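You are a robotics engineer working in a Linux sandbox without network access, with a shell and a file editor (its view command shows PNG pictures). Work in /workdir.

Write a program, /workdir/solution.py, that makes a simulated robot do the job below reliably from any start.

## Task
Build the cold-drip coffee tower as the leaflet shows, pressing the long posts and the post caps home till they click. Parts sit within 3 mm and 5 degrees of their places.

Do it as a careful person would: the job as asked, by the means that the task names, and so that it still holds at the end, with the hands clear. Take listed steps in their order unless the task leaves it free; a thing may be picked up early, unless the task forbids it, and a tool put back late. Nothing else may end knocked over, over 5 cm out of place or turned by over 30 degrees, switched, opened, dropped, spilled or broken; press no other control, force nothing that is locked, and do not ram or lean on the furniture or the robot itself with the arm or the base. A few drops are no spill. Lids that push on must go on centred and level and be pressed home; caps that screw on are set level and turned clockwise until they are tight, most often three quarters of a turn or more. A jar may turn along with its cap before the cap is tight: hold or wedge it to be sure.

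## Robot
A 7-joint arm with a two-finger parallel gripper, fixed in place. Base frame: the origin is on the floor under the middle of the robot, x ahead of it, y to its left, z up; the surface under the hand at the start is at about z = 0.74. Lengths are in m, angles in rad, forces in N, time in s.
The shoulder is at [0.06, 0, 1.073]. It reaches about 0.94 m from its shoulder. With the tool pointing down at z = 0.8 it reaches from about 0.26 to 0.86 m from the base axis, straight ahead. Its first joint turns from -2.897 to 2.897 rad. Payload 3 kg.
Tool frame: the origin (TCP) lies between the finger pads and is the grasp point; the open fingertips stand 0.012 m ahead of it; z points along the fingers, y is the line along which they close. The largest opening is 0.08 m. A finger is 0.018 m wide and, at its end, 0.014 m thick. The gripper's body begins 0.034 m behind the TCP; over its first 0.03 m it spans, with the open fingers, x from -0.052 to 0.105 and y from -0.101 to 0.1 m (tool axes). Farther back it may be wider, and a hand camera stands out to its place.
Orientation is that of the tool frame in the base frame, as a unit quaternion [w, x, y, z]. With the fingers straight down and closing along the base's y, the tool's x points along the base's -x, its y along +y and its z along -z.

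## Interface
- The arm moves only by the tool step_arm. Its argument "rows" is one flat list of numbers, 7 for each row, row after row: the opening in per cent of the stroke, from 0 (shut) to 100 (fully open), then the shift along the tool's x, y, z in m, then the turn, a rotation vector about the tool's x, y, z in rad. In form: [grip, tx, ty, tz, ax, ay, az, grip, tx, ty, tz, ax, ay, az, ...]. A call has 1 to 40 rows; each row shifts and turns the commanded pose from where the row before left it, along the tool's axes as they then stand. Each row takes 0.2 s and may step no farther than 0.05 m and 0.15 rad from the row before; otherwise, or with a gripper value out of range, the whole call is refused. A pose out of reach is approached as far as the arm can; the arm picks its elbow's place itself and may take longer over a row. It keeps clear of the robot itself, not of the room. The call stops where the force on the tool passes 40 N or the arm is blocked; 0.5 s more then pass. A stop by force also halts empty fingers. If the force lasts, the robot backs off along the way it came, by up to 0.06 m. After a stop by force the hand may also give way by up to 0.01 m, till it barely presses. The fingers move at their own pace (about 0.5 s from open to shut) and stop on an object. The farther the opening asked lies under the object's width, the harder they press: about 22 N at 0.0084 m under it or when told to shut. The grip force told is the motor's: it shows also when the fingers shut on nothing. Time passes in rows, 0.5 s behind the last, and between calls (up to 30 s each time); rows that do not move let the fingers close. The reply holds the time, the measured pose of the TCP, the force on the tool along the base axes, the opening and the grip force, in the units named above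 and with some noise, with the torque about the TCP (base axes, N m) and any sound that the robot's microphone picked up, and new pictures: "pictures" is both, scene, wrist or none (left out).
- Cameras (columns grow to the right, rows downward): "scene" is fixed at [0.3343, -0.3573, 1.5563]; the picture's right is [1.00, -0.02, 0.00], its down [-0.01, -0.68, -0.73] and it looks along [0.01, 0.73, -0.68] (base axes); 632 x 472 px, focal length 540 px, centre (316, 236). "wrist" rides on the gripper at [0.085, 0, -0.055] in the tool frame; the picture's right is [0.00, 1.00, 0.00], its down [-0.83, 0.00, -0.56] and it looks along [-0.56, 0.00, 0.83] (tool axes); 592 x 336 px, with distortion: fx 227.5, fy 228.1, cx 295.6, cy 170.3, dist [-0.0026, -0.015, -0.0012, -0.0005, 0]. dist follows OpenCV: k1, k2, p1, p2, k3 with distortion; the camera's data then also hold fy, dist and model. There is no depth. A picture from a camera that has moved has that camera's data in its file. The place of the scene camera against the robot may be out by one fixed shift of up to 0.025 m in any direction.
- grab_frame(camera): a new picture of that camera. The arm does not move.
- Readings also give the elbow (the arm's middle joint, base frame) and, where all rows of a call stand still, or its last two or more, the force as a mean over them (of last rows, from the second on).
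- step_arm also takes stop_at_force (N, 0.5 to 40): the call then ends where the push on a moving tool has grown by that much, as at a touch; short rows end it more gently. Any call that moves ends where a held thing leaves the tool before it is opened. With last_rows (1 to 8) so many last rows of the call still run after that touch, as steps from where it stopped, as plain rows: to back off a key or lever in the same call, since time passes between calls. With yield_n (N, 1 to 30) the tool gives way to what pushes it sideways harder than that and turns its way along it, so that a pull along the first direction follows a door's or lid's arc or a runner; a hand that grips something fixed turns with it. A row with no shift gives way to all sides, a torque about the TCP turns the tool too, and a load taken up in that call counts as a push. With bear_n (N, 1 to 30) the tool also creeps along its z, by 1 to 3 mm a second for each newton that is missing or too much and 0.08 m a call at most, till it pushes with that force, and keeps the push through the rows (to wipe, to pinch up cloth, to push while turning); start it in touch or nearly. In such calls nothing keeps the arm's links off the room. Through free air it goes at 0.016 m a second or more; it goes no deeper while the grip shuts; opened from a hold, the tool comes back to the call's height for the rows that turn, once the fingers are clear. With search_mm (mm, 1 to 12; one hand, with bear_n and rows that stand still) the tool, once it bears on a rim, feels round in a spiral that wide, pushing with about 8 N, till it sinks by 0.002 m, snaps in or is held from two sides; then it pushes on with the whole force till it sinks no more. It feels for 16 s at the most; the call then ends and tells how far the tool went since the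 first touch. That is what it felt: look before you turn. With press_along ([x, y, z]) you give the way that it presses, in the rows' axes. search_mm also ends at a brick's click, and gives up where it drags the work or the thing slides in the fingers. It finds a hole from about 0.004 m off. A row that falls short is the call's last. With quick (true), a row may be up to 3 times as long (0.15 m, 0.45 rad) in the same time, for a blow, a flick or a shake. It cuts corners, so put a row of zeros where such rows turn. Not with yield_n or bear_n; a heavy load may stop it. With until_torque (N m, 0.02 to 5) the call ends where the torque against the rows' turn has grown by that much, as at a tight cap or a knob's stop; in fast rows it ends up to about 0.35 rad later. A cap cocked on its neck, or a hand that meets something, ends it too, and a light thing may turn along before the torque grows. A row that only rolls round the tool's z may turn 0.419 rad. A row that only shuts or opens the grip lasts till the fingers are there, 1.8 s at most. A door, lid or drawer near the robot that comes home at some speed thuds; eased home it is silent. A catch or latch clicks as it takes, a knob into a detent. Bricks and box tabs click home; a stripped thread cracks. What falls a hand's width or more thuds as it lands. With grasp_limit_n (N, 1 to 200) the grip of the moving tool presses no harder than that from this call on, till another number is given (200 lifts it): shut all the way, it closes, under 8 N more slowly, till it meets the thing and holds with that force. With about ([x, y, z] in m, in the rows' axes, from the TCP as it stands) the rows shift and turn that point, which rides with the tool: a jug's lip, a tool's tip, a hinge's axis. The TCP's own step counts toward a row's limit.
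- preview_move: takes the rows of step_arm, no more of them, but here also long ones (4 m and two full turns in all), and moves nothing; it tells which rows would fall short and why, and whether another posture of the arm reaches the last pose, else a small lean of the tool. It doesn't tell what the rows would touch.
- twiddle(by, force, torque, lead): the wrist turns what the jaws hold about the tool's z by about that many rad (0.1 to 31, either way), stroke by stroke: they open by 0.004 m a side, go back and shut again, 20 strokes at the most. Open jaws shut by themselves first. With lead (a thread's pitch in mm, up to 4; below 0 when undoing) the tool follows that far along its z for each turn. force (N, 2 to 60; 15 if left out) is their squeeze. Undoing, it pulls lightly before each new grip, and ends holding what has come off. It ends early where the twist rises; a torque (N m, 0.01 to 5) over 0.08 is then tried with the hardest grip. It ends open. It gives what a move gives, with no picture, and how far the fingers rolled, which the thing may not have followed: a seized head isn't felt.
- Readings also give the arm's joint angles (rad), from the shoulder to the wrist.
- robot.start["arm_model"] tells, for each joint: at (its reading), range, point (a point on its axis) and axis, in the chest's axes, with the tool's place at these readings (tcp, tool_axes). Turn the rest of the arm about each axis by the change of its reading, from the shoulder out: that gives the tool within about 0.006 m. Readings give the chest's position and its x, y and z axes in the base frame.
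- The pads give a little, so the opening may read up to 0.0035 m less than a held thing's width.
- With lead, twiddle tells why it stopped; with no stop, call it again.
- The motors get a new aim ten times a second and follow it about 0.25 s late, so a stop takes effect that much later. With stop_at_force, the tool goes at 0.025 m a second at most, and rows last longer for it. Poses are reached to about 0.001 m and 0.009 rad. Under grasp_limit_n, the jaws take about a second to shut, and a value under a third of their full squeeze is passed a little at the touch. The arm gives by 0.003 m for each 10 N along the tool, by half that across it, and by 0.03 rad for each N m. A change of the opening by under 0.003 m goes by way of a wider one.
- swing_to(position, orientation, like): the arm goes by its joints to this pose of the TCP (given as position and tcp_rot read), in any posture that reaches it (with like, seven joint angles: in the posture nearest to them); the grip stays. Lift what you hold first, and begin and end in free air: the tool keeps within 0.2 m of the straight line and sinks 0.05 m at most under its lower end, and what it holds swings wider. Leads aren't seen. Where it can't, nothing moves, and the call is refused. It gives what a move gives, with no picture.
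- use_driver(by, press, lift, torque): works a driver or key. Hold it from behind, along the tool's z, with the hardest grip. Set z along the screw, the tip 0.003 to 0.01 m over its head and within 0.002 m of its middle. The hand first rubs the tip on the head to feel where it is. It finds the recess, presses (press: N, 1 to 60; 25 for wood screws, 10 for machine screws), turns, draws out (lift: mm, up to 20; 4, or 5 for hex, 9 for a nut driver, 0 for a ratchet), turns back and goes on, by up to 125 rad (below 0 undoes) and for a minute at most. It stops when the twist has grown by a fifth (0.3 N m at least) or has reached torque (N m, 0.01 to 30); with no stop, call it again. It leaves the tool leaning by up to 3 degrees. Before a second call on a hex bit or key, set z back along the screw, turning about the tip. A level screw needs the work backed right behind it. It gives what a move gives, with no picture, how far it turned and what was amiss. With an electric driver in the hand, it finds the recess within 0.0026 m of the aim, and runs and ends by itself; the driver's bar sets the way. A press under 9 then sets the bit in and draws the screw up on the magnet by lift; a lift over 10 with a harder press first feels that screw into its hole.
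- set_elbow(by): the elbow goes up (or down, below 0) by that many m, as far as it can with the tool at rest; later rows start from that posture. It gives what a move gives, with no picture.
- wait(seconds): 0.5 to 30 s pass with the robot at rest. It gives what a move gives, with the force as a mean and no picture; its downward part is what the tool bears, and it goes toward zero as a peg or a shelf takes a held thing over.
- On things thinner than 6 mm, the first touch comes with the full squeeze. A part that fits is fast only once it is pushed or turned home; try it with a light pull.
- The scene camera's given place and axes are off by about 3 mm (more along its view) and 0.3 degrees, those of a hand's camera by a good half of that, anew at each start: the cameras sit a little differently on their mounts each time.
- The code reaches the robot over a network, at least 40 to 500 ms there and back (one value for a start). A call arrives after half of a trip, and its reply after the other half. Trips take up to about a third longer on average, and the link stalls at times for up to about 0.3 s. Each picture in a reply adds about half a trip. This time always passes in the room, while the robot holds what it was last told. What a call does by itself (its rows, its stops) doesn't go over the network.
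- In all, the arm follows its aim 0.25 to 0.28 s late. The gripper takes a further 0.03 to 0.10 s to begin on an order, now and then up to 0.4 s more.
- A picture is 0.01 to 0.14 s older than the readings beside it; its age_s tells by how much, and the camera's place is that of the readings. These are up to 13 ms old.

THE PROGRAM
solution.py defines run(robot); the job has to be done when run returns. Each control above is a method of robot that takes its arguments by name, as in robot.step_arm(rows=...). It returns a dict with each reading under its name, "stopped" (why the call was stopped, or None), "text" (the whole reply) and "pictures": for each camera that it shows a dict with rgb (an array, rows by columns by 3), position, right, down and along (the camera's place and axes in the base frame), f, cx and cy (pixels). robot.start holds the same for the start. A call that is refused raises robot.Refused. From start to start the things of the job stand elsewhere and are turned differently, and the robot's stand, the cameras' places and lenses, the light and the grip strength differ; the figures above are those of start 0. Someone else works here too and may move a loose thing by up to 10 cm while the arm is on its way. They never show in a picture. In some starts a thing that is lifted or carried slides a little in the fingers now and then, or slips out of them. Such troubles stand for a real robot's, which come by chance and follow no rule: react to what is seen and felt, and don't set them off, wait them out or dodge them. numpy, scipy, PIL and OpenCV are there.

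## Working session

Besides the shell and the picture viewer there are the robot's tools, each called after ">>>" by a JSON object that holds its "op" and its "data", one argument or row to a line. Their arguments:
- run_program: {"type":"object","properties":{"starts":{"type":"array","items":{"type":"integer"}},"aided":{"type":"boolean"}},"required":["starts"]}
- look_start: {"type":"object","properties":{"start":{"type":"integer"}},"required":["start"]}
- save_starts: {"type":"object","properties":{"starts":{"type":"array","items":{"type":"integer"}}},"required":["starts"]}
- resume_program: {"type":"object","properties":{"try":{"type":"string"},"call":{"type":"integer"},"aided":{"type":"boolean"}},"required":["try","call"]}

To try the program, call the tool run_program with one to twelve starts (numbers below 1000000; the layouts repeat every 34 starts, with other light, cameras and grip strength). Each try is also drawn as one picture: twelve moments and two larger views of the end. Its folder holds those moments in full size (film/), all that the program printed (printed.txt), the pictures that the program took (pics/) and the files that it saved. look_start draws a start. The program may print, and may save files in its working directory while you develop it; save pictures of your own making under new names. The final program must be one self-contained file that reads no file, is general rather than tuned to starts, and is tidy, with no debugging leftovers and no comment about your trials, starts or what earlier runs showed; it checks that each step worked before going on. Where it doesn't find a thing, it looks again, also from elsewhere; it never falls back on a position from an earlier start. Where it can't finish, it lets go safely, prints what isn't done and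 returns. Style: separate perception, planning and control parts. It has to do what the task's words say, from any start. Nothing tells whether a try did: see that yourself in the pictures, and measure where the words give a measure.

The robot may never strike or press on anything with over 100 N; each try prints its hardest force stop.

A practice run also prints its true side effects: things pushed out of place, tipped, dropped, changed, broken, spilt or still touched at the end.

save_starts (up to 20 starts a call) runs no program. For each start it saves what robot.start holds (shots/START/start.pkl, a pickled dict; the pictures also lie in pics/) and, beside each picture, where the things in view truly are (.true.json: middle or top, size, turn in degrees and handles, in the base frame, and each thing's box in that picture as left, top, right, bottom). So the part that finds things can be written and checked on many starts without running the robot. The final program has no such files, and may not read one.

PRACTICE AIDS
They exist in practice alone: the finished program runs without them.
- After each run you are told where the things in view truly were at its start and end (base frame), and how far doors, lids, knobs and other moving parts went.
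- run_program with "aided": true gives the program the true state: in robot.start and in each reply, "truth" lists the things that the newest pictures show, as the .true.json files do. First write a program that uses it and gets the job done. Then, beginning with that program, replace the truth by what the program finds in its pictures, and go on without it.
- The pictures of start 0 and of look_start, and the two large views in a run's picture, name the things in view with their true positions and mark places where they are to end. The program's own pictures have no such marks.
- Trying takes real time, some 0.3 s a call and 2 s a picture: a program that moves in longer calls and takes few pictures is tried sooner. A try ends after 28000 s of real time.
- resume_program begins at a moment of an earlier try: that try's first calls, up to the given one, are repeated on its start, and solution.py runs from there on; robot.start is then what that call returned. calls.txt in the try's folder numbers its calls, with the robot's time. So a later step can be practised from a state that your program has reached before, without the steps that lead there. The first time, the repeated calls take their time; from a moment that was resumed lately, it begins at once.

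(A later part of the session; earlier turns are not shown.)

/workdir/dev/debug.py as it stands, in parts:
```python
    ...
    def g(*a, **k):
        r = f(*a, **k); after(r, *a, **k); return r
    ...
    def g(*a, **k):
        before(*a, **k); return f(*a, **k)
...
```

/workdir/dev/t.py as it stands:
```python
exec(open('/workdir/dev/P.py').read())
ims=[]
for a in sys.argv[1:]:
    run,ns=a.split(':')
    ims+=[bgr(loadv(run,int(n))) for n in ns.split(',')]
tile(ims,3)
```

>>> {"op": "run_program", "data": {
  "starts": [77,78,79,80,81,82]
}}

```text
start 77: the program ran to its end; ended at 1683 s after 638 calls; force stops 0; side effects: none; picture: runs/032_start77/film.png
truly, at the start (base frame, m): tower base middle [0.434, 0.506, 0.751], turned 137.0 degrees; short post middle [0.466, 0.332, 0.822], turned -42.0 degrees; short post middle [0.507, 0.294, 0.822], turned -42.0 degrees; short post middle [0.549, 0.257, 0.822], turned -42.0 degrees; round shelf middle [0.237, 0.643, 0.746], turned -36.0 degrees; round shelf middle [0.039, 0.645, 0.746], turned -25.0 degrees; glass carafe middle [0.437, 0.17, 0.792], turned 100.0 degrees; funnel lid middle [0.254, 0.38, 0.75], turned -55.0 degrees; grounds cylinder middle [0.623, 0.441, 0.777], turned 79.0 degrees; filter disc middle [0.217, 0.461, 0.769], turned -74.0 degrees; shower lid middle [0.149, 0.407, 0.749], turned -69.0 degrees; water flask middle [0.549, 0.031, 0.792], turned 128.0 degrees; flask lid middle [0.179, 0.819, 0.75], turned 47.0 degrees; valve needle middle [0.588, 0.221, 0.807], turned -42.0 degrees; long post middle [0.517, 0.361, 0.839], turned -42.0 degrees; post cap middle [0.317, 0.354, 0.751], turned 129.0 degrees
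truly, at the end (base frame, m): tower base middle [0.434, 0.507, 0.751], turned 137.0 degrees; short post middle [0.415, 0.57, 0.989], turned -106.0 degrees; short post middle [0.384, 0.453, 0.989], turned 39.0 degrees; short post middle [0.499, 0.491, 0.989], turned 66.0 degrees; round shelf middle [0.434, 0.507, 0.918], turned -103.0 degrees; round shelf middle [0.434, 0.505, 1.036], turned -103.0 degrees; glass carafe middle [0.433, 0.506, 0.809], turned 67.0 degrees; grounds cylinder middle [0.435, 0.506, 0.944], turned 136.0 degrees; filter disc middle [0.433, 0.506, 0.943], turned -76.0 degrees; shower lid middle [0.435, 0.507, 0.984], turned -101.0 degrees; water flask middle [0.549, 0.031, 0.792], turned 128.0 degrees; flask lid middle [0.179, 0.819, 0.75], turned 47.0 degrees; valve needle middle [0.588, 0.221, 0.807], turned -42.0 degrees; long post middle [0.415, 0.57, 0.844], turned 27.0 degrees; post cap middle [0.317, 0.355, 0.751], turned 129.0 degrees; long post middle [0.499, 0.491, 0.844], turned -107.0 degrees
Setback: the part slipped out of the fingers.
Setback: the part slipped out of the fingers.
Setback: the fingers met something over the long post.
Setback: the part slipped out of the fingers.
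Setback: the part slipped out of the fingers.
Setback: the part slipped out of the fingers.
Setback: the arm has no clear way.
Setback: the post cap does not go in.
Not done: these parts are not in the tower: post cap, water flask, flask lid, valve needle.
Not done: a post or a cap was not heard to click home.

start 78: the program ran to its end; ended at 1357 s after 589 calls; force stops 0; side effects: none; picture: runs/032_start78/film.png
truly, at the start (base frame, m): tower base middle [0.585, 0.559, 0.751], turned -46.0 degrees; short post middle [0.534, 0.342, 0.822], turned -51.0 degrees; short post middle [0.569, 0.298, 0.822], turned -51.0 degrees; short post middle [0.604, 0.255, 0.822], turned -51.0 degrees; round shelf middle [0.333, 0.662, 0.746], turned -44.0 degrees; round shelf middle [0.066, 0.685, 0.746], turned 131.0 degrees; glass carafe middle [0.51, 0.156, 0.792], turned 132.0 degrees; funnel lid middle [0.24, 0.406, 0.75], turned 30.0 degrees; grounds cylinder middle [0.705, 0.131, 0.777], turned 19.0 degrees; filter disc middle [0.486, 0.467, 0.769], turned 155.0 degrees; shower lid middle [0.163, 0.499, 0.749], turned -75.0 degrees; water flask middle [0.863, 0.233, 0.792], turned -178.0 degrees; flask lid middle [0.185, 0.774, 0.75], turned -89.0 degrees; valve needle middle [0.638, 0.214, 0.807], turned -51.0 degrees; long post middle [0.589, 0.363, 0.839], turned -51.0 degrees; post cap middle [0.408, 0.251, 0.751], turned -146.0 degrees
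truly, at the end (base frame, m): tower base middle [0.585, 0.559, 0.751], turned -46.0 degrees; short post middle [0.925, 0.426, 0.75], turned -17.0 degrees; short post middle [0.633, 0.604, 0.989], turned 44.0 degrees; short post middle [0.522, 0.577, 0.989], turned -18.0 degrees; round shelf middle [0.585, 0.558, 0.918], turned -166.0 degrees; round shelf middle [0.066, 0.685, 0.746], turned 131.0 degrees; glass carafe middle [0.584, 0.558, 0.809], turned 156.0 degrees; grounds cylinder middle [0.585, 0.557, 0.944], turned 69.0 degrees; filter disc middle [0.584, 0.558, 0.943], turned 123.0 degrees; shower lid middle [0.586, 0.557, 0.984], turned -115.0 degrees; water flask middle [0.863, 0.233, 0.792], turned -178.0 degrees; flask lid middle [0.185, 0.774, 0.75], turned -89.0 degrees; valve needle middle [0.638, 0.214, 0.807], turned -51.0 degrees; long post middle [0.633, 0.604, 0.844], turned 24.0 degrees; post cap middle [0.408, 0.251, 0.751], turned -146.0 degrees; long post middle [0.521, 0.577, 0.844], turned 24.0 degrees
Setback: the part slipped out of the fingers.
Setback: the part slipped out of the fingers.
Setback: the part slipped out of the fingers.
Setback: the part slipped out of the fingers.
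Setback: the short post does not go in.
Setback: the hand cannot get at the short post.
Setback: the hand cannot get at the short post.
Setback: the hand cannot get at the short post.
Not done: these parts are not in the tower: short post, round shelf, post cap, post cap, post cap, water flask, flask lid, valve needle.

start 79: the program ran to its end; ended at 1216 s after 399 calls; force stops 0; side effects: none; picture: runs/032_start79/film.png
truly, at the start (base frame, m): tower base middle [0.498, 0.35, 0.751], turned 47.0 degrees; short post middle [0.689, 0.31, 0.822], turned -67.0 degrees; short post middle [0.711, 0.259, 0.822], turned -67.0 degrees; short post middle [0.733, 0.207, 0.822], turned -67.0 degrees; round shelf middle [0.345, 0.47, 0.746], turned -45.0 degrees; round shelf middle [0.166, 0.609, 0.746], turned -20.0 degrees; glass carafe middle [0.592, 0.096, 0.792], turned 157.0 degrees; funnel lid middle [0.198, 0.285, 0.75], turned 135.0 degrees; grounds cylinder middle [0.801, 0.026, 0.777], turned 10.0 degrees; filter disc middle [0.379, 0.246, 0.769], turned -39.0 degrees; shower lid middle [0.147, 0.363, 0.749], turned -65.0 degrees; water flask middle [0.678, -0.141, 0.792], turned 93.0 degrees; flask lid middle [0.26, 0.242, 0.75], turned 43.0 degrees; valve needle middle [0.754, 0.158, 0.807], turned -67.0 degrees; long post middle [0.747, 0.316, 0.839], turned -67.0 degrees; post cap middle [0.617, 0.2, 0.751], turned 104.0 degrees
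truly, at the end (base frame, m): tower base middle [0.498, 0.35, 0.751], turned 47.0 degrees; short post middle [0.45, 0.395, 0.989], turned 37.0 degrees; short post middle [0.675, 0.234, 0.75], turned 38.0 degrees; short post middle [0.482, 0.286, 0.989], turned 47.0 degrees; round shelf middle [0.498, 0.35, 0.918], turned 47.0 degrees; round shelf middle [0.166, 0.609, 0.746], turned -20.0 degrees; glass carafe middle [0.498, 0.349, 0.809], turned 164.0 degrees; grounds cylinder middle [0.497, 0.349, 0.944], turned 77.0 degrees; filter disc middle [0.497, 0.349, 0.943], turned -42.0 degrees; shower lid middle [0.498, 0.349, 0.984], turned -109.0 degrees; water flask middle [0.678, -0.141, 0.792], turned 93.0 degrees; flask lid middle [0.26, 0.242, 0.75], turned 43.0 degrees; valve needle middle [0.754, 0.158, 0.807], turned -67.0 degrees; long post middle [0.45, 0.395, 0.844], turned -113.0 degrees; post cap middle [0.617, 0.2, 0.751], turned 104.0 degrees; long post middle [0.483, 0.286, 0.844], turned -103.0 degrees
Setback: the part slipped out of the fingers.
Setback: the part slipped out of the fingers.
Setback: the hand cannot get at the short post.
Setback: the hand cannot get at the short post.
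Setback: the hand cannot get at the short post.
Setback: the hand cannot get at the short post.
Setback: the hand cannot get at the short post.
Setback: the hand cannot get at the short post.
Not done: these parts are not in the tower: short post, round shelf, post cap, post cap, post cap, water flask, flask lid, valve needle.

start 80: the program ran to its end; ended at 1519 s after 617 calls; force stops 0; side effects: none; picture: runs/032_start80/film.png
truly, at the start (base frame, m): tower base middle [0.332, 0.403, 0.751], turned -45.0 degrees; short post middle [0.482, 0.316, 0.822], turned -44.0 degrees; short post middle [0.522, 0.277, 0.822], turned -44.0 degrees; short post middle [0.563, 0.238, 0.822], turned -44.0 degrees; round shelf middle [0.23, 0.573, 0.746], turned -40.0 degrees; round shelf middle [-0.028, 0.686, 0.746], turned -71.0 degrees; glass carafe middle [0.428, 0.202, 0.792], turned -110.0 degrees; funnel lid middle [0.179, 0.366, 0.75], turned 68.0 degrees; grounds cylinder middle [0.733, 0.343, 0.777], turned -62.0 degrees; filter disc middle [0.066, 0.813, 0.769], turned 154.0 degrees; shower lid middle [0.06, 0.543, 0.749], turned -45.0 degrees; water flask middle [0.573, 0.093, 0.792], turned -151.0 degrees; flask lid middle [0.173, 0.711, 0.75], turned 127.0 degrees; valve needle middle [0.601, 0.201, 0.807], turned -44.0 degrees; long post middle [0.534, 0.344, 0.839], turned -44.0 degrees; post cap middle [0.42, 0.483, 0.751], turned 130.0 degrees
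truly, at the end (base frame, m): tower base middle [0.332, 0.403, 0.751], turned -45.0 degrees; short post middle [0.269, 0.421, 0.989], turned -96.0 degrees; short post middle [0.379, 0.45, 0.989], turned 34.0 degrees; short post middle [0.35, 0.339, 0.989], turned 74.0 degrees; round shelf middle [0.333, 0.403, 0.918], turned -45.0 degrees; round shelf middle [0.333, 0.403, 1.035], turned -45.0 degrees; glass carafe middle [0.332, 0.402, 0.809], turned 25.0 degrees; funnel lid middle [0.333, 0.402, 0.864], turned -165.0 degrees; grounds cylinder middle [0.332, 0.403, 0.944], turned -18.0 degrees; filter disc middle [0.332, 0.402, 0.943], turned 119.0 degrees; shower lid middle [0.332, 0.402, 0.984], turned -116.0 degrees; water flask middle [0.334, 0.403, 1.078], turned -126.0 degrees; flask lid middle [0.335, 0.402, 1.132], turned 112.0 degrees; valve needle middle [0.335, 0.402, 1.098], turned -6.0 degrees; long post middle [0.269, 0.42, 0.844], turned 35.0 degrees; post cap middle [0.35, 0.339, 1.052], turned -176.0 degrees
Setback: the part slipped out of the fingers.
Setback: the part slipped out of the fingers.
Setback: the part slipped out of the fingers.
Setback: the part slipped out of the fingers.
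The tower is built.

start 81: the program ran to its end; ended at 1695 s after 610 calls; force stops 0; side effects: none; picture: runs/032_start81/film.png
truly, at the start (base frame, m): tower base middle [0.461, -0.455, 0.751], turned -63.0 degrees; short post middle [0.31, -0.622, 0.822], turned -134.0 degrees; short post middle [0.271, -0.662, 0.822], turned -134.0 degrees; short post middle [0.232, -0.703, 0.822], turned -134.0 degrees; round shelf middle [0.591, -0.293, 0.746], turned -135.0 degrees; round shelf middle [0.702, -0.052, 0.746], turned -48.0 degrees; glass carafe middle [0.235, -0.504, 0.792], turned 168.0 degrees; funnel lid middle [0.257, -0.358, 0.75], turned -17.0 degrees; grounds cylinder middle [0.154, -0.41, 0.777], turned 140.0 degrees; filter disc middle [0.315, -0.221, 0.769], turned -152.0 degrees; shower lid middle [0.526, -0.163, 0.749], turned 118.0 degrees; water flask middle [0.074, -0.66, 0.792], turned -175.0 degrees; flask lid middle [0.822, -0.139, 0.75], turned -165.0 degrees; valve needle middle [0.195, -0.741, 0.807], turned -134.0 degrees; long post middle [0.338, -0.674, 0.839], turned -134.0 degrees; post cap middle [0.35, -0.325, 0.751], turned 56.0 degrees
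truly, at the end (base frame, m): tower base middle [0.461, -0.455, 0.751], turned -64.0 degrees; short post middle [0.52, -0.425, 0.989], turned -64.0 degrees; short post middle [0.405, -0.418, 0.989], turned -94.0 degrees; round shelf middle [0.461, -0.455, 0.918], turned 176.0 degrees; round shelf middle [0.46, -0.455, 1.035], turned -64.0 degrees; glass carafe middle [0.461, -0.454, 0.809], turned 144.0 degrees; funnel lid middle [0.461, -0.454, 0.864], turned -167.0 degrees; grounds cylinder middle [0.46, -0.455, 0.944], turned -164.0 degrees; filter disc middle [0.459, -0.454, 0.943], turned -145.0 degrees; shower lid middle [0.459, -0.455, 0.984], turned 143.0 degrees; water flask middle [0.46, -0.456, 1.078], turned -148.0 degrees; flask lid middle [0.461, -0.457, 1.132], turned -179.0 degrees; valve needle middle [0.461, -0.457, 1.098], turned -105.0 degrees; long post middle [0.52, -0.426, 0.844], turned 147.0 degrees; post cap middle [0.456, -0.521, 1.052], turned 84.0 degrees; long post middle [0.406, -0.419, 0.844], turned -75.0 degrees
Setback: the part slipped out of the fingers.
Setback: the long post met something on its way down.
Setback: the part slipped out of the fingers.
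Setback: the part slipped out of the fingers.
Setback: the part slipped out of the fingers.
The tower is built.

start 82: the program ran to its end; ended at 811 s after 337 calls; force stops 1, the hardest at 40 N; side effects: none; picture: runs/032_start82/film.png
truly, at the start (base frame, m): tower base middle [0.431, 0.474, 0.751], turned 178.0 degrees; short post middle [0.6, 0.346, 0.822], turned -62.0 degrees; short post middle [0.626, 0.296, 0.822], turned -62.0 degrees; short post middle [0.652, 0.247, 0.822], turned -62.0 degrees; round shelf middle [0.246, 0.63, 0.746], turned -39.0 degrees; round shelf middle [0.014, 0.72, 0.746], turned -149.0 degrees; glass carafe middle [0.399, 0.233, 0.792], turned 30.0 degrees; funnel lid middle [0.204, 0.339, 0.75], turned -34.0 degrees; grounds cylinder middle [0.498, 0.129, 0.777], turned 57.0 degrees; filter disc middle [0.122, 0.556, 0.769], turned -67.0 degrees; shower lid middle [0.076, 0.479, 0.749], turned -17.0 degrees; water flask middle [0.548, 0.023, 0.792], turned -45.0 degrees; flask lid middle [0.202, 0.798, 0.75], turned -66.0 degrees; valve needle middle [0.677, 0.2, 0.807], turned -62.0 degrees; long post middle [0.658, 0.356, 0.839], turned -62.0 degrees; post cap middle [0.337, 0.338, 0.751], turned -92.0 degrees
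truly, at the end (base frame, m): tower base middle [0.41, 0.453, 0.751], turned 155.0 degrees; short post middle [0.373, 0.507, 0.989], turned -129.0 degrees; short post middle [0.155, 0.526, 0.75], turned -180.0 degrees; short post middle [0.652, 0.247, 0.822], turned -62.0 degrees; round shelf middle [0.41, 0.452, 0.918], turned -86.0 degrees; round shelf middle [0.014, 0.72, 0.746], turned -149.0 degrees; glass carafe middle [0.409, 0.452, 0.809], turned 5.0 degrees; funnel lid middle [0.409, 0.451, 0.864], turned 32.0 degrees; grounds cylinder middle [0.408, 0.451, 0.944], turned 122.0 degrees; water flask middle [0.548, 0.023, 0.792], turned -45.0 degrees; flask lid middle [0.202, 0.798, 0.75], turned -66.0 degrees; valve needle middle [0.677, 0.2, 0.807], turned -62.0 degrees; long post middle [0.373, 0.507, 0.844], turned -125.0 degrees; long post middle [0.476, 0.458, 0.844], turned -145.0 degrees; post cap middle [0.244, 0.44, 0.751], turned -50.0 degrees; long post middle [0.382, 0.393, 0.844], turned -35.0 degrees
Setback: the part slipped out of the fingers.
Setback: the arm was stopped (stopped in row 3: the force on the tool passed its limit at 40 N (the readings are from after the stop); the commanded pose is now the measured one).
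Setback: the arm was stopped (out of reach).
Setback: the arm was stopped (out of reach).
Setback: the arm was stopped (out of reach).
Setback: the arm was stopped (out of reach).
Setback: the arm was stopped (out of reach).
Setback: the arm was stopped (out of reach).
Stopped: the arm was stopped (out of reach).
Not done: these parts are not in the tower: short post, short post, round shelf, post cap, post cap, post cap, water flask, flask lid, valve needle.
Not done: a post or a cap was not heard to click home.
```

```bash
cd /workdir; cat > dev/g.sh <<'E'
#!/bin/bash
# g.sh RUN [from-line]: events without the routine takes
grep -n "TAKE\|TROUBLE\|FORCED\|ASTRAY\|ADD\|UNTWIST\|STOP\|END\|Error\|pop" /workdir/runs/$1/log.txt | awk -F: -v a=${2:-0} -v b=${3:-99999} '$1>=a && $1<=b' | sed 's/  */ /g; s/ call [0-9]* t / t/; s/ skew -\?0 / /; s/ lean 0 pitch -\?0->-\?0//; s/TROUBLE (.the /!! /; s/.,) call/ @/; s/ lean 0$//; s/views \[\([0-9]*\).*\] -> [a-z]* [a-z]*/v\1/' | cut -c1-170
E
chmod +x dev/g.sh; for s in 77 82; do echo == $s; dev/g.sh 032_start$s; done
```

```text
== 77
5:TAKE long post t104 at [517.2 362.8 5. ] turn -51->-1 hold 165 cost 1.5 goal [416. 571.2 12.5]
10: FORCED DROP ('long post', 1, 0.0) [499.8 394.7 214.2]
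11: !! part slipped out of the fingers @ 50
16: ASTRAY long post v22 [517.1 361.8 4.9] lean 0 to 0
17: ASTRAY long post v25 [517.3 362. 5.2] lean 0 to 0
18: ADD long post [517.2 362.8 5. ] lean 0 to 0 slot
19:TAKE long post t211 at [517.2 362.8 5. ] turn -51->-1 hold 165 cost 1.5 goal [416. 571.1 12.5]
39:TAKE long post t270 at [562. 322.8 5. ] turn -45->3 hold 165 cost 1.5 goal [389.8 460. 12.5]
44: FORCED DROP ('long post', 3, 0.2) [512. 395.7 212.4]
45: !! part slipped out of the fingers @ 94
50: ASTRAY long post v34 [543.1 344.3 27.5] lean 88 to 127
51: ASTRAY long post v37 [543.2 344.3 27.8] lean 88 to 127
52: ADD long post [543.2 344.3 27.8] lean 88 to 127
53:TAKE long post t348 at [543.2 344.3 27.8] lean 88 pitch 0->-2 turn 77->-11 hold 143 cost 8.6 goal [492.5 117. 10. ] lean 90
56: !! fingers met something over the long post @ 111
61:TAKE long post t399 at [543.2 344.5 27.8] lean 88 pitch 0->-2 turn 75->-11 hold 165 cost 14.3 goal [492.5 117. 10. ] lean 90
69: ADD long post [492.4 118. 10. ] lean 90 to 0
73:TAKE long post t469 at [493.2 117.6 10. ] lean 90 pitch -34->56 turn -11->59 hold 165 cost 14.6 goal [499.3 492.8 12.5]
76: STOP call 147 ['position: [0.6699, 0.12, 0.7867]', 'contact_force: [0.0, 0.2, 0.2]', 'mean force: [-0.52, -0.28, 0.11]', 'grip_width: 0.0001', 'gripper_force: 28.7', 
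77: !! part slipped out of the fingers @ 147
81: ASTRAY long post v51 [493.9 121.4 10. ] lean 90 to 0
82: ASTRAY long post v54 [494. 121.3 10.5] lean 90 to 0
83: ADD long post [494. 121.3 10.5] lean 90 to 0
85:TAKE long post t563 at [494. 121.3 10.5] lean 90 pitch -34->56 turn -11->59 hold 165 cost 14.6 goal [499.3 492.8 12.5]
103:TAKE long post t632 at [606.2 282.6 5. ] turn 0->2 hold 165 cost 1.2 goal [389.6 458. 12.5]
121:TAKE glass carafe t670 at [437.6 171. 0. ] turn -4->-67 hold 91 cost 22.1 goal [434.9 508.2 18.7]
135:TAKE funnel lid t715 at [255.3 382.1 0. ] turn 57->53 hold 9 cost 18.9 goal [433.7 508.1 115.7]
149:TAKE round shelf t756 at [237.7 644.5 0. ] turn 24->-22 hold -56 cost 0.5 goal [434.9 508.3 174. ]
163:TAKE grounds cylinder t793 at [624.3 442. 0. ] turn -18->23 hold 58 cost 0.6 goal [435.5 508.4 168. ]
177:TAKE filter disc t831 at [218.2 462.3 0. ] turn -11->3 hold 51 cost 3.1 goal [435.5 508.1 192. ]
191:TAKE shower lid t873 at [149.5 408.2 0. ] turn 2->-6 hold 8 cost 2.2 goal [435.5 508. 236. ]
205:TAKE short post t914 at [466.4 333.6 18. ] turn 78->-1 hold 108 cost 1.1 goal [416.2 571.7 185.7]
219:TAKE short post t953 at [507.9 295.5 18. ] turn -56->3 hold 108 cost 1.1 goal [390.2 460. 185.7]
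224: FORCED DROP ('short post', 2, 0.15) [471.9 344. 248.5]
225: !! part slipped out of the fingers @ 349
229: ASTRAY short post v95 [508. 296. 17.9] lean 0 to 0
230: ASTRAY short post v98 [507.9 295.9 17.8] lean 0 to 0
231: ADD short post [507.8 295.7 18. ] lean 0 to 0 slot
232:TAKE short post t1030 at [507.8 295.7 18. ] turn -56->3 hold 108 cost 1.1 goal [390.2 460. 185.7]
246:TAKE short post t1067 at [549.4 258.5 18. ] turn -60->28 hold 108 cost 1.1 goal [499.3 492.4 185.7]
260:TAKE round shelf t1108 at [ 39.4 646.3 0. ] turn 18->-22 hold -56 cost 0.4 goal [434.9 507.5 291.3]
274:TAKE post cap t1157 at [313.1 454.7 0. ] lean 0 pitch 20->20 turn -41->29 hold 3 cost 17.4 goal [499.8 492.7 301.5]
279: STOP call 426 ['position: [0.3122, 0.456, 1.0008]', 'contact_force: [-0.4, 0.7, 0.0]', 'grip_width: 0.0001', 'gripper_force: 28.5', 'joint angles: [0.916, -0.08, 0.1
280: !! part slipped out of the fingers @ 426
285: ASTRAY post cap v115 [237.7 513.7 9.3] lean 89 to 137
286: ASTRAY post cap v118 [237.6 513.5 10. ] lean 90 to 137
287: ADD post cap [237.6 513.5 10. ] lean 90 to 137
288:TAKE post cap t1239 at [237.6 513.5 10. ] lean 90 pitch -2->-2 turn 65->3 hold 3 cost 0.7 goal [ 91. 522. 10.] lean 90
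296: ADD post cap [ 90.8 522.5 10. ] lean 90 to 90
300:TAKE post cap t1324 at [ 92.4 523.5 10. ] lean 90 pitch -34->56 turn 3->58 hold 3 cost 24.0 goal [498.8 491.7 301.5]
322:TAKE post cap t1389 at [359.2 393.2 0. ] lean 0 pitch 10->10 turn -33->-11 hold 3 cost 15.8 goal [417. 569.1 301.5]
323: !! arm has no clear way @ 487
328:TAKE post cap t1412 at [359.8 394.5 0. ] lean 0 pitch 10->10 turn -33->-21 hold 3 cost 15.4 goal [416.3 571. 301.5]
343:TAKE post cap t1464 at [317.9 355.6 0. ] turn -14->2 hold 3 cost 6.4 goal [388.9 460.7 301.5]
356: HEARD pop, pop, pop net 3 call 527 F [ 0.4 0.4 -2.7] z 332.1
372: HEARD pop net 3 call 549 F [ 0.7 0.2 -0.5] z 328.6
425: !! post cap does not go in @ 627
430: ADD post cap [317.3 355.7 0. ] lean 0 to 0
431:END cpu 310 s, t 1683, calls 639, tower 16, clicks 3
== 82
4:TAKE long post t103 at [658.6 355.7 5. ] turn 67->-0 hold 165 cost 1.5 goal [375.8 508.6 12.5]
23: HEARD pop net 0 call 67 F [1. 0.3 0.1] z 229.9
24:TAKE long post t179 at [686.8 302.8 5. ] turn 72->-12 hold 165 cost 1.5 goal [490. 504. 12.5]
42:TAKE long post t224 at [715. 249.8 5. ] turn -3->20 hold 165 cost 1.3 goal [429.8 407.5 12.5]
70:TAKE glass carafe t294 at [399.9 231.5 0. ] turn -4->-24 hold 91 cost 21.9 goal [431.6 473.4 18.7]
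84:TAKE funnel lid t337 at [204.6 338.5 0. ] turn -7->96 hold 9 cost 18.2 goal [430.2 472.6 115.7]
98:TAKE round shelf t377 at [246.5 629.8 0. ] turn 22->21 hold -56 cost 0.5 goal [431.5 473.4 174. ]
112:TAKE grounds cylinder t418 at [498.8 128.2 0. ] turn -46->6 hold 58 cost 0.4 goal [431.8 472.7 168. ]
126:TAKE filter disc t454 at [122.7 555.4 0. ] turn -4->-4 hold 51 cost 3.0 goal [431.2 472.1 192. ]
140:TAKE shower lid t499 at [ 76.5 477.8 0. ] turn 2->-4 hold 8 cost 2.2 goal [431.3 472. 236. ]
154:TAKE short post t542 at [600.7 345.3 18. ] turn 65->-0 hold 108 cost 1.1 goal [375.8 507.7 185.7]
164: HEARD pop net 2 call 260 F [-0.1 0.8 -0.8] z 304.9
170:TAKE short post t580 at [627. 295.9 18. ] turn 70->-2 hold 108 cost 1.1 goal [490.3 503.6 185.7]
175: FORCED DROP ('short post', 2, 0.4) [545.4 417.5 312.9]
176: !! part slipped out of the fingers @ 274
182: ASTRAY short post v62 [571.2 376.7 12.3] lean 80 to 130
183: ASTRAY short post v65 [571.2 376.7 12.9] lean 81 to 130
184: ADD short post [571.2 376.7 12.9] lean 81 to 130
185:TAKE short post t659 at [571.2 376.7 12.9] lean 81 pitch 15->6 turn 93->11 hold 4 cost 13.0 goal [153. 464.5 10. ] lean 90
190: HEARD pop net 2 call 297 F [ 3.1 -7.8 23.5] z 34.5
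193: STOP call 300 ['position: [0.1509, 0.4897, 0.7761]', 'contact_force: [-0.9, 0.0, 1.7]', 'grip_width: 0.0187', 'gripper_force: 41.9', 'joint angles: [1.232, 0.476, 0.
194: !! arm was stopped (stopped in row 3: the force on the tool passed its limit at 40 N (the readings are from after the stop); the commanded pose is now the measured o
199: ADD short post [574.2 373.8 12.9] lean 81 to 130
202:TAKE short post t752 at [574.2 373.8 12.9] lean 81 pitch 15->6 turn 93->11 hold 4 cost 15.8 goal [153. 464.5 10. ] lean 90
211: ADD short post [152.8 464.5 10. ] lean 90 to 90
212: STOP call 331 ['position: [0.1531, 0.4659, 0.898]', 'contact_force: [0.1, 0.5, -0.1]', 'grip_width: 0.0281', 'gripper_force: 0.0', 'joint angles: [0.944, 0.408, 0.50
213: !! arm was stopped (out of reach) @ 331
215: STOP call 332 ['position: [0.153, 0.4646, 0.9021]', 'contact_force: [0.2, -0.9, 0.8]', 'grip_width: 0.0281', 'gripper_force: 0.0', 'joint angles: [0.934, 0.393, 0.51
216: !! arm was stopped (out of reach) @ 332
218: STOP call 333 ['position: [0.1527, 0.4644, 0.907]', 'contact_force: [0.3, -0.2, 0.6]', 'grip_width: 0.0281', 'gripper_force: 0.1', 'joint angles: [0.927, 0.386, 0.52
219: !! arm was stopped (out of reach) @ 333
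221: STOP call 334 ['position: [0.1521, 0.463, 0.9153]', 'contact_force: [-0.7, -0.3, 0.2]', 'grip_width: 0.0281', 'gripper_force: 0.1', 'joint angles: [0.908, 0.358, 0.5
222: !! arm was stopped (out of reach) @ 334
224: STOP call 335 ['position: [0.1513, 0.4616, 0.9223]', 'contact_force: [0.6, 0.6, 0.3]', 'grip_width: 0.0281', 'gripper_force: 0.1', 'joint angles: [0.88, 0.337, 0.569
225: !! arm was stopped (out of reach) @ 335
227: STOP call 336 ['position: [0.1516, 0.4608, 0.9414]', 'contact_force: [0.5, -0.4, -0.6]', 'grip_width: 0.0281', 'gripper_force: 0.0', 'joint angles: [0.771, 0.291, 0.
228: !! arm was stopped (out of reach) @ 336
230: STOP call 337 ['position: [0.1514, 0.4608, 0.9426]', 'contact_force: [0.1, -0.7, 0.1]', 'grip_width: 0.0281', 'gripper_force: 0.1', 'joint angles: [0.768, 0.291, 0.6
231: !! arm was stopped (out of reach) @ 337
232:END cpu 85 s, t 810, calls 338, tower 11, clicks 2
```

```bash
cd /workdir; sed -n '185,212p;215p' runs/032_start82/log.txt | cut -c1-640; echo; sed -n '53,56p;343,375p;420,425p' runs/032_start77/log.txt | cut -c1-150; sed -n '296,303p' runs/032_start82/calls.txt | cut -c1-200
```

```text
TAKE short post call 287 t 659 at [571.2 376.7  12.9] lean 81 pitch 15->6 turn 93->11 hold 4 skew 0 cost 13.0 goal [153.  464.5  10. ] lean 90
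    v68 locate short post [ 2.5 -3.1  7.3] sup 0.59 n 148
    settle 0.6/9 0.1/9 0.2/6
    v69 inhand firm [-0.1  0.4 -0.  -2.7  1.8 -0. ] foot [ 0.  -0.2  0.3] sup 0.61 n 70 w 19.2
    v69 inhand slid [-2.   1.6 -9.9 -5.2  8.4  0. ] foot [10.1  0.3  1.6] sup 0.79 n 96 w 19.2
      HEARD  pop net 2 call 297 F [ 3.1 -7.8 23.5] z 34.5
    v70 inhand firm [-0.9  0.8 -0.   0.2  0.3  0. ] foot [0.1 0.  1.2] sup 0.18 n 95 w 18.7
    v70 inhand slid [   0.2    0.2    1.3 -162.1 -173.2   -0. ] foot [-1.  -0.2 -5.4] sup 0.86 n 63 w 18.7
      STOP call 300 ['position: [0.1509, 0.4897, 0.7761]', 'contact_force: [-0.9, 0.0, 1.7]', 'grip_width: 0.0187', 'gripper_force: 41.9', 'joint angles: [1.232, 0.476, 0.157, 2.522, 0.117, -0.14, -0.342]', "joints allow a turn about the tool's z of: [3.491, -4.538]", 'stops so far: 1, the hardest at 40 N', 'stopped in row 3: the force on the tool passed its limit at 40 N (the readings are from after the stop); the commanded pose is now the measured one']
  TROUBLE ('the arm was stopped (stopped in row 3: the force on the tool passed its limit at 40 N (the readings are from after the stop); the commanded pose is now the measured one)',) call 300
    feel 0 mm 12.0 N free F [-0.9  0.   1.7] w 18.7 foot [151.1 468.3  30.7]
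    v71 inhand firm [-0.6  0.5 -0.  -0.1  0.4  0. ] foot [0.3 0.  0.7] sup 0.27 n 63 w 18.7
    v71 inhand slid [  0.4  -0.7  -2.6 109.8 114.6   0. ] foot [2.1 0.2 1.9] sup 0.77 n 78 w 18.7
    feel -16 mm 3.5 N touch F [-0.4 -0.3  0.1] w 18.7 foot [574.2 373.8   9.8]
  ADD short post [574.2 373.8  12.9] lean 81 to 130
  CHECK views [72, 73, 74] at [150.9 489.7  36.1] missing []
  take_in 3 views; missing []
TAKE short post call 315 t 752 at [574.2 373.8  12.9] lean 81 pitch 15->6 turn 93->11 hold 4 skew 0 cost 15.8 goal [153.  464.5  10. ] lean 90
    v75 locate short post [ 1.8 -4.6 -9.9] sup 0.87 n 141
    settle 0.4/5 0.5/7
    v76 inhand firm [-1.   1.2 -0.  -4.3  0.3 -0. ] foot [ 0.2 -0.1  1.5] sup 0.68 n 68 w 18.5
    v76 inhand slid [ -3.1   2.8   3.8 -14.1  -5.6   0. ] foot [-3.3  0.1  4.4] sup 0.83 n 76 w 18.5
    elbow low 73 [ 0.9  0.8  0.7  2.   2.2 -0.5 -2.6]
    v77 inhand firm [ 0.7 -0.3  0.1 -3.   1.3 -0. ] foot [-0.1 -0.3 -0.7] sup 0.55 n 71 w 18.5
    v77 inhand slid [ -1.1   0.7   5.4 -51.3 -61.6   0. ] foot [-4.8  0.1  1.2] sup 0.72 n 71 w 18.5
    feel -16 mm 3.5 N touch F [-0.3 -0.3  0.9] w 18.5 foot [152.8 464.5   8.8]
  ADD short post [152.8 464.5  10. ] lean 90 to 90
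      STOP call 331 ['position: [0.1531, 0.4659, 0.898]', 'contact_force: [0.1, 0.5, -0.1]', 'grip_width: 0.0281', 'gripper_force: 0.0', 'joint angles: [0.944, 0.408, 0.504, 2.012, 2.859, -0.571, -3.1]', 'out of reach, approached as far as the arm can: row 3 (row 3: joint 5, 6 at its end (1 is at the shoulder); short by 0.031 m and 0.0 rad)', "joints allow a turn about the tool's z of: [5.061, -0.524]", 'stops so far: 1, the hardest at 40 N']
      STOP call 332 ['position: [0.153, 0.4646, 0.9021]', 'contact_force: [0.2, -0.9, 0.8]', 'grip_width: 0.0281', 'gripper_force: 0.0', 'joint angles: [0.934, 0.393, 0.513, 2.023, 2.864, -0.565, -3.103]', 'out of reach, approached as far as the arm can: row 1 (row 1: joint 5, 6 at its end (1 is at the shoulder); short by 0.03 m and 0.0 rad)', "joints allow a turn about the tool's z of: [5.061, -0.524]", 'stops so far: 1, the hardest at 40 N']

TAKE long post call 106 t 348 at [543.2 344.3  27.8] lean 88 pitch 0->-2 turn 77->-11 hold 143 skew 0 cost 8.6 goal [492.5 117.   10. ] lean 90
    v40 locate long post [ 0.9 -1.3  2.6] sup 0.90 n 211
    feel -37 mm 3.5 N touch F [-0.2  0.4  0.5] w 38.1 tip [450.7 464.   22.2]
  TROUBLE ('the fingers met something over the long post',) call 111
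TAKE post cap call 511 t 1464 at [317.9 355.6   0. ] lean 0 pitch 0->0 turn -14->2 hold 3 skew 0 cost 6.4 goal [388.9 460.7 301.5] lean 0
    v139 locate post cap [0.1 0.8 0. ] sup 1.00 n 59
    settle 0.6/6
    v140 inhand firm [-0.6  1.2  0.   0.7  0.4  0. ] foot [-0.3  1.3 -0. ] sup 0.88 n 42 w 18.5
    v140 inhand slid [-0.6  1.2  0.1 11.   8.1  0. ] foot [-0.3  1.5 -0.1] sup 0.90 n 41 w 18.5
    v141 inhand firm [-1.2 -1.5 -0.2 -0.1 -0.2  0. ] foot [ 1.9 -0.4  0.2] sup 0.92 n 38 w 18.4
    v141 inhand slid [ 0.3 -0.4 -1.7 10.2  1.  -0. ] foot [-0.1 -0.4  1.6] sup 0.87 n 39 w 18.4
    v141 locate tower16 [ 0.4 -0.2  4.4] sup 0.93 n 444
    feel -8 mm 3.5 N free F [-0.2  0.  -0.7] w 18.4 foot [389.  460.4 324.3]
    settle 0.5/7 0.1/7
      HEARD  snap net 6 call 525 F [-0.5  0.8  0.3] z 318.7
    feel -18 mm 3.5 N touch F [-0.5  0.8  0.3] w 18.4 foot [389.5 459.9 303.2]
    feel -6 mm 8.0 N touch F [-0.5  0.8  0.6] w 18.5 foot [390.1 460.1 303.2]
      HEARD  pop, pop, pop net 3 call 527 F [ 0.4  0.4 -2.7] z 332.1
    v142 inhand firm [-0.6 -0.8 -0.1  0.2 -0.2  0. ] foot [ 1.  -0.2  0.1] sup 0.79 n 38 w 18.5
    v142 inhand slid [-6.1 -1.  -0.5  1.  14.1 -0. ] foot [5.5 3.3 0.5] sup 0.48 n 56 w 18.5
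    v142 locate tower16 [-1.3 -0.9  1.3] sup 0.46 n 456
    feel -7 mm 3.5 N free F [-0.1  0.2 -3.5] w 18.5 foot [388.3 459.5 325.4]
    settle 0.4/6 0.8/8 0.4/4
    feel -18 mm 3.5 N touch F [ 0.  -0.2 -1.8] w 18.5 foot [387.  457.6 313.7]
    feel -16 mm 8.0 N touch F [ 0.1 -0.6  0.2] w 18.5 foot [386.8 457.9 312.3]
    settle 1.2/2 0.4/3
      HEARD  snap net 4 call 539 F [ 0.  -0.3 -0.9] z 331.9
    feel -19 mm 3.5 N touch F [ 0.  -0.3 -0.9] w 18.5 foot [388.7 461.2 316.3]
    feel -19 mm 8.0 N touch F [-1.  -0.8  0.6] w 18.5 foot [387.8 460.9 314.1]
    settle 0.7/8 0.6/5
    feel -18 mm 3.5 N touch F [-0.5 -0.2  0.4] w 18.5 foot [390.1 461.3 316. ]
    feel -19 mm 8.0 N touch F [-1.  -0.7  0.5] w 18.5 foot [389.6 461.3 315.6]
    settle 0.9/3 0.5/2
      HEARD  pop net 3 call 549 F [ 0.7  0.2 -0.5] z 328.6
    feel -18 mm 3.5 N touch F [ 0.7  0.2 -0.5] w 18.5 foot [387.8 457.  313. ]
    feel -16 mm 8.0 N touch F [ 0.1  0.3 -1. ] w 18.5 foot [388.4 457.3 305.5]
    v143 inhand firm [-0.1 -0.2 -0.1  0.4 -0.2  0. ] foot [ 0.2 -0.1  0.1] sup 0.89 n 38 w 18.5
    feel -18 mm 3.5 N touch F [ 0.6 -0.5  0.2] w 18.5 foot [389.8 456.6 314.9]
    feel -17 mm 8.0 N touch F [1.  0.5 0.9] w 18.5 foot [390.4 457.3 305.4]
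    settle 0.8/7 0.6/3 0.4/3
    feel -18 mm 3.5 N touch F [0.1 0.1 1.1] w 18.5 foot [386.7 455.6 315.8]
    feel -18 mm 8.0 N touch F [-0.3 -0.5  0.3] w 18.5 foot [386.7 455.8 315.7]
  TROUBLE ('the post cap does not go in',) call 627
296 688.5 s step_arm
297 697.0 s step_arm
298 698.6 s set_elbow
299 699.5 s step_arm
300 700.9 s step_arm
301 707.4 s step_arm
302 708.8 s set_elbow
303 717.5 s step_arm
```

```bash
cd /workdir/dev; python t.py 032_start82:67,68,69,70,71,72
```

```text
(no output)
```

View /workdir/view/a.png

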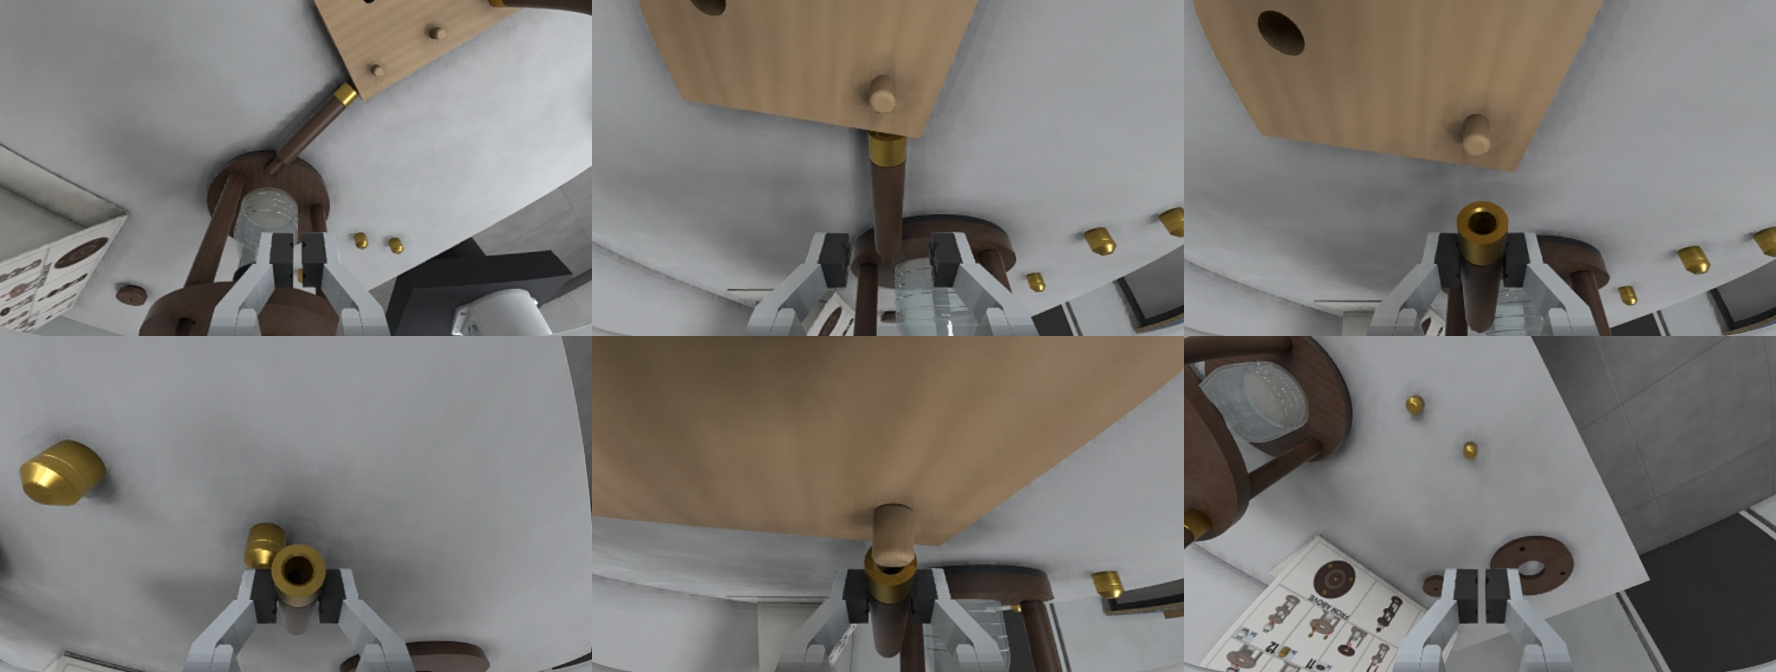

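```bash
cd /workdir; for s in 78 79 80 81; do echo == $s; dev/g.sh 032_start$s | grep -v "TAKE.* turn [-0-9>]* hold [-0-9]* cost [0-9]\.[0-9] goal \[.*[0-9]\]$"; done
```

```text
== 78
26: FORCED DROP ('long post', 2, 0.15) [613.4 380.8 215.3]
27: !! part slipped out of the fingers @ 77
31: ASTRAY long post v26 [625.3 316.1 5. ] lean 0 to 0
32: ASTRAY long post v29 [625.6 316.1 4.6] lean 0 to 0
33: ADD long post [625.7 315.7 5. ] lean 0 to 0 slot
72:TAKE glass carafe t357 at [509.2 154.9 0. ] turn 1->-3 hold 91 cost 21.9 goal [584. 558. 18.7]
86:TAKE funnel lid t402 at [239.8 405.6 0. ] turn -46->117 hold 9 cost 18.4 goal [582.9 556.3 115.7]
100:TAKE round shelf t445 at [332.5 661.3 0. ] turn 3->21 hold -56 cost 0.7 goal [584.2 557.8 174. ]
105: STOP call 186 ['position: [0.3833, 0.6392, 0.9263]', 'contact_force: [0.5, -0.5, 0.4]', 'grip_width: 0.0', 'gripper_force: 16.3', 'joint angles: [1.077, 0.67, 0.035,
106: !! part slipped out of the fingers @ 186
110:TAKE round shelf t492 at [336.7 655.6 0. ] turn 24->-82 hold -56 cost 0.8 goal [584.2 557.8 174. ]
120: HEARD pop net 2 call 209 F [-0.1 0.5 -1.5] z 187.8
125:TAKE grounds cylinder t540 at [704.3 129.8 0. ] turn -21->-3 hold 58 cost 0.5 goal [584.9 557.8 168. ]
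139:TAKE filter disc t579 at [486.1 464.6 0. ] lean 0 pitch 10->10 turn 33->-3 hold 51 cost 8.6 goal [584.6 556.2 192. ]
154:TAKE shower lid t620 at [162.5 498.3 0. ] turn 2->-3 hold 8 cost 2.3 goal [584.3 556.1 236. ]
159: STOP call 260 ['position: [0.3609, 0.5207, 0.8945]', 'contact_force: [1.9, -1.2, 0.6]', 'grip_width: 0.0', 'gripper_force: 16.6', 'joint angles: [1.079, 0.391, -0.03
160: !! part slipped out of the fingers @ 260
164:TAKE shower lid t669 at [272.6 514.5 0. ] turn 2->-3 hold 8 cost 2.3 goal [584.3 556.1 236. ]
184: FORCED DROP ('short post', 1, 0.5) [651.3 491.3 325.7]
185: !! part slipped out of the fingers @ 294
190: ASTRAY short post v76 [908. 364.5 8.6] lean 80 to 84
191: ASTRAY short post v79 [907.3 363.1 8.7] lean 90 to 74
192: ADD short post [907.3 363.1 8.7] lean 90 to 74
285: !! short post does not go in @ 454
346: !! short post does not go back into the rack @ 547
351: ASTRAY short post v93 [602.8 253.5 16.8] lean 0 to 0
352: ASTRAY short post v96 [603.1 254.4 17.6] lean 0 to 0
353: ADD short post [603.8 254. 18. ] lean 0 to 0 slot
368: !! hand cannot get at the short post @ 580
373: !! hand cannot get at the short post @ 586
385: !! hand cannot get at the short post @ 588
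387:END cpu 162 s, t 1357, calls 590, tower 12, clicks 3
== 79
58:TAKE glass carafe t255 at [592.8 95.3 0. ] turn -0->-22 hold 91 cost 21.9 goal [499. 349.5 18.7]
72:TAKE funnel lid t298 at [199.2 284.1 0. ] turn 76->98 hold 9 cost 19.7 goal [498.7 347.9 115.7]
86:TAKE round shelf t337 at [346. 469.2 0. ] turn -94->24 hold -56 cost 0.7 goal [498.8 349.3 174. ]
99:TAKE grounds cylinder t380 at [802.4 24.8 0. ] turn -22->9 hold 58 cost 0.3 goal [498.7 349.5 168. ]
113:TAKE filter disc t417 at [380.3 244.8 0. ] turn 3->-1 hold 51 cost 3.4 goal [498.4 348.1 192. ]
127:TAKE shower lid t459 at [148.5 361.6 0. ] turn 4->-1 hold 8 cost 2.2 goal [498.6 348.1 236. ]
146: FORCED DROP ('short post', 1, 0.0) [661.3 324.5 190.3]
147: !! part slipped out of the fingers @ 233
151: ASTRAY short post v58 [690.2 308.8 18.5] lean 0 to 0
152: ASTRAY short post v61 [690.3 308.8 17.9] lean 0 to 0
153: ADD short post [690.1 309.3 18. ] lean 0 to 0 slot
174: FORCED DROP ('short post', 3, 0.8) [483.2 284.7 340.3]
175: !! part slipped out of the fingers @ 272
180: ASTRAY short post v70 [723.3 182.1 2.4] lean 63 to 142
181: ASTRAY short post views [73, 74, 75, 70, 71] -> None
184: ASTRAY short post v76 [636.4 284.3 9.4] lean 90 to -52
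185: ASTRAY short post v100 [636.4 284.3 10.2] lean 90 to -52
186: ADD short post [636.4 284.3 10.2] lean 90 to -52
201: !! hand cannot get at the short post @ 363
206: !! hand cannot get at the short post @ 369
211: !! hand cannot get at the short post @ 376
216: !! hand cannot get at the short post @ 383
222: !! hand cannot get at the short post @ 390
228: !! hand cannot get at the short post @ 397
230:END cpu 372 s, t 1216, calls 400, tower 12, clicks 3
== 80
5:TAKE post cap t101 at [421.1 482.6 0. ] turn -13->1 hold 3 cost 0.9 goal [-25. 525. 0.]
13: ADD post cap [-25.4 524.8 0. ] lean 0 to 0
14:TAKE post cap t167 at [431.7 557.4 0. ] lean 0 pitch 10->10 turn 44->62 hold 3 cost 2.1 goal [583. -19. 0.]
19: FORCED DROP ('post cap', 2, 0.5) [327. 180.7 108.7]
20: !! part slipped out of the fingers @ 68
67: FORCED DROP ('long post', 3, 0.6) [435. 398.4 218.5]
68: !! part slipped out of the fingers @ 135
73: ASTRAY long post v38 [484.5 375.2 9.4] lean 90 to -136
74: ASTRAY long post v41 [484.8 375.4 10.2] lean 90 to -136
75: ADD long post [484.8 375.4 10.2] lean 90 to -136
76:TAKE long post t406 at [484.8 375.4 10.2] lean 90 pitch -6->-6 turn 27->185 hold 115 skew 24 cost 22.6 goal [119. 494.5 10. ] lean 90
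85: ADD long post [118.6 495.2 10. ] lean 90 to 90
89:TAKE long post t484 at [117.5 495.3 10. ] lean 90 pitch -26->64 turn 5->96 hold 143 cost 20.6 goal [350.2 339.3 12.5]
117:TAKE glass carafe t571 at [428.9 201.6 0. ] turn 1->110 hold 91 cost 20.4 goal [334.3 402.1 18.7]
131:TAKE funnel lid t614 at [179.8 365.9 0. ] turn -32->109 hold 9 cost 18.0 goal [333.4 402. 115.7]
145:TAKE round shelf t657 at [230.4 572.7 0. ] turn 42->56 hold 56 cost 0.9 goal [334. 402.4 174. ]
154: HEARD pop net 2 call 264 F [-0.3 0.3 -1.5] z 210.4
160:TAKE grounds cylinder t703 at [734.4 342.6 0. ] turn 3->19 hold 58 cost 0.3 goal [333.7 403.1 168. ]
174:TAKE filter disc t742 at [ 67.7 813.4 0. ] lean 0 pitch 10->10 turn 1->-1 hold 51 cost 4.6 goal [333. 402.9 192. ]
188:TAKE shower lid t790 at [ 60.9 544.6 0. ] turn -30->-1 hold 8 cost 2.3 goal [332.5 402.6 236. ]
193: STOP call 316 ['position: [0.1649, 0.4879, 0.9458]', 'contact_force: [0.8, -0.4, 2.2]', 'grip_width: 0.0', 'gripper_force: 22.9', 'joint angles: [1.004, 0.04, 0.356,
194: !! part slipped out of the fingers @ 316
198:TAKE shower lid t838 at [ 75.6 537.4 0. ] turn -28->-1 hold 8 cost 2.3 goal [332.5 402.6 236. ]
204: STOP call 331 ['position: [0.2294, 0.4583, 0.9843]', 'contact_force: [1.3, -1.2, 2.7]', 'grip_width: 0.0', 'gripper_force: 22.6', 'joint angles: [0.871, -0.058, 0.34
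205: !! part slipped out of the fingers @ 331
210:TAKE shower lid t889 at [156.9 500.6 0. ] turn 31->-1 hold 8 cost 2.2 goal [333.2 402.7 236. ]
407:END cpu 138 s, t 1519, calls 618, tower 20, clicks 6
== 81
8: FORCED DROP ('long post', 1, 0.5) [ 420.9 -528.3 219.2]
9: !! part slipped out of the fingers @ 52
14: ASTRAY long post v22 [ 325.8 -564.3 5.8] lean 74 to 39
15: ASTRAY long post v25 [ 325.8 -564.4 5.7] lean 74 to 39
16: ADD long post [ 325.8 -564.4 5.7] lean 74 to 39
18:TAKE long post t220 at [ 325.8 -564.4 5.7] lean 74 pitch -38->36 turn 87->-0 hold 165 cost 11.2 goal [ 521.4 -424.7 12.5]
68: HEARD pop net 2 call 131 F [-0.3 0.4 0.2] z 219.6
73: !! long post met something on its way down @ 134
76: !! hand met something on its way down @ 136
81: ASTRAY long post views [40, 41, 42] -> None
84: ASTRAY long post v43 [ 259.2 -754.5 44.6] lean 102 to 138
85: ASTRAY long post v67 [ 259.1 -754.4 45.5] lean 103 to 138
86: ADD long post [ 259.1 -754.4 45.5] lean 103 to 138
87:TAKE short post t605 at [ 233.4 -702.6 18. ] turn -58->3 hold 108 cost 1.0 goal [549. -59. 0.]
95: ADD short post [548.3 -59.5 0. ] lean 0 to 0
96:TAKE long post t651 at [ 259.1 -754.4 45.5] lean 103 pitch -5->-18 turn 39->-29 hold 115 cost 29.5 goal [ -10.2 -636.8 10. ] lean 90
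104: ADD long post [ -9.9 -636.2 10. ] lean 90 to 60
108:TAKE long post t723 at [ -4.9 -636. 10. ] lean 90 pitch -26->64 turn 148->99 hold 143 cost 23.6 goal [ 457.6 -521.1 12.5]
128:TAKE glass carafe t795 at [ 236.2 -504.2 0. ] turn 1->-46 hold 91 cost 21.9 goal [ 459.8 -457.8 18.7]
142:TAKE funnel lid t837 at [ 258.6 -357.7 0. ] turn -49->75 hold 9 cost 17.8 goal [ 462.7 -454.3 115.7]
148: FORCED DROP ('funnel lid', 1, 0.4) [ 343.7 -400.9 205.3]
149: !! part slipped out of the fingers @ 294
154:TAKE funnel lid t886 at [ 308.6 -381.6 0. ] turn -93->75 hold 9 cost 18.1 goal [ 462.6 -454.4 115.7]
168:TAKE round shelf t945 at [ 592.1 -293. 0. ] turn 38->10 hold -56 cost 0.9 goal [ 461.6 -454.9 174. ]
181:TAKE grounds cylinder t985 at [ 155.3 -410.4 0. ] turn -3->25 hold 58 cost 0.4 goal [ 461.9 -454.8 168. ]
195:TAKE filter disc t1026 at [ 315.6 -220.2 0. ] turn 1->25 hold 51 cost 3.1 goal [ 461.2 -455.1 192. ]
200: FORCED DROP ('filter disc', 1, 0.3) [ 383.4 -328.9 233.5]
201: !! part slipped out of the fingers @ 369
206:TAKE filter disc t1074 at [ 341.4 -261.7 0. ] turn 13->25 hold 51 cost 3.1 goal [ 461.3 -455.3 192. ]
220:TAKE shower lid t1124 at [ 527.2 -162.2 0. ] turn 59->25 hold 8 cost 2.4 goal [ 461.2 -455. 236. ]
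223: STOP call 400 ['position: [0.5261, -0.1619, 0.7893]', 'contact_force: [-0.2, -0.6, 0.5]', 'mean force: [0.23, 0.12, 0.38]', 'grip_width: 0.0', 'gripper_force: 32.7',
224: !! part slipped out of the fingers @ 400
228:TAKE shower lid t1172 at [ 528.6 -156.9 0. ] turn -41->25 hold 8 cost 2.3 goal [ 461.2 -455. 236. ]
385:END cpu 174 s, t 1694, calls 611, tower 20, clicks 6
```

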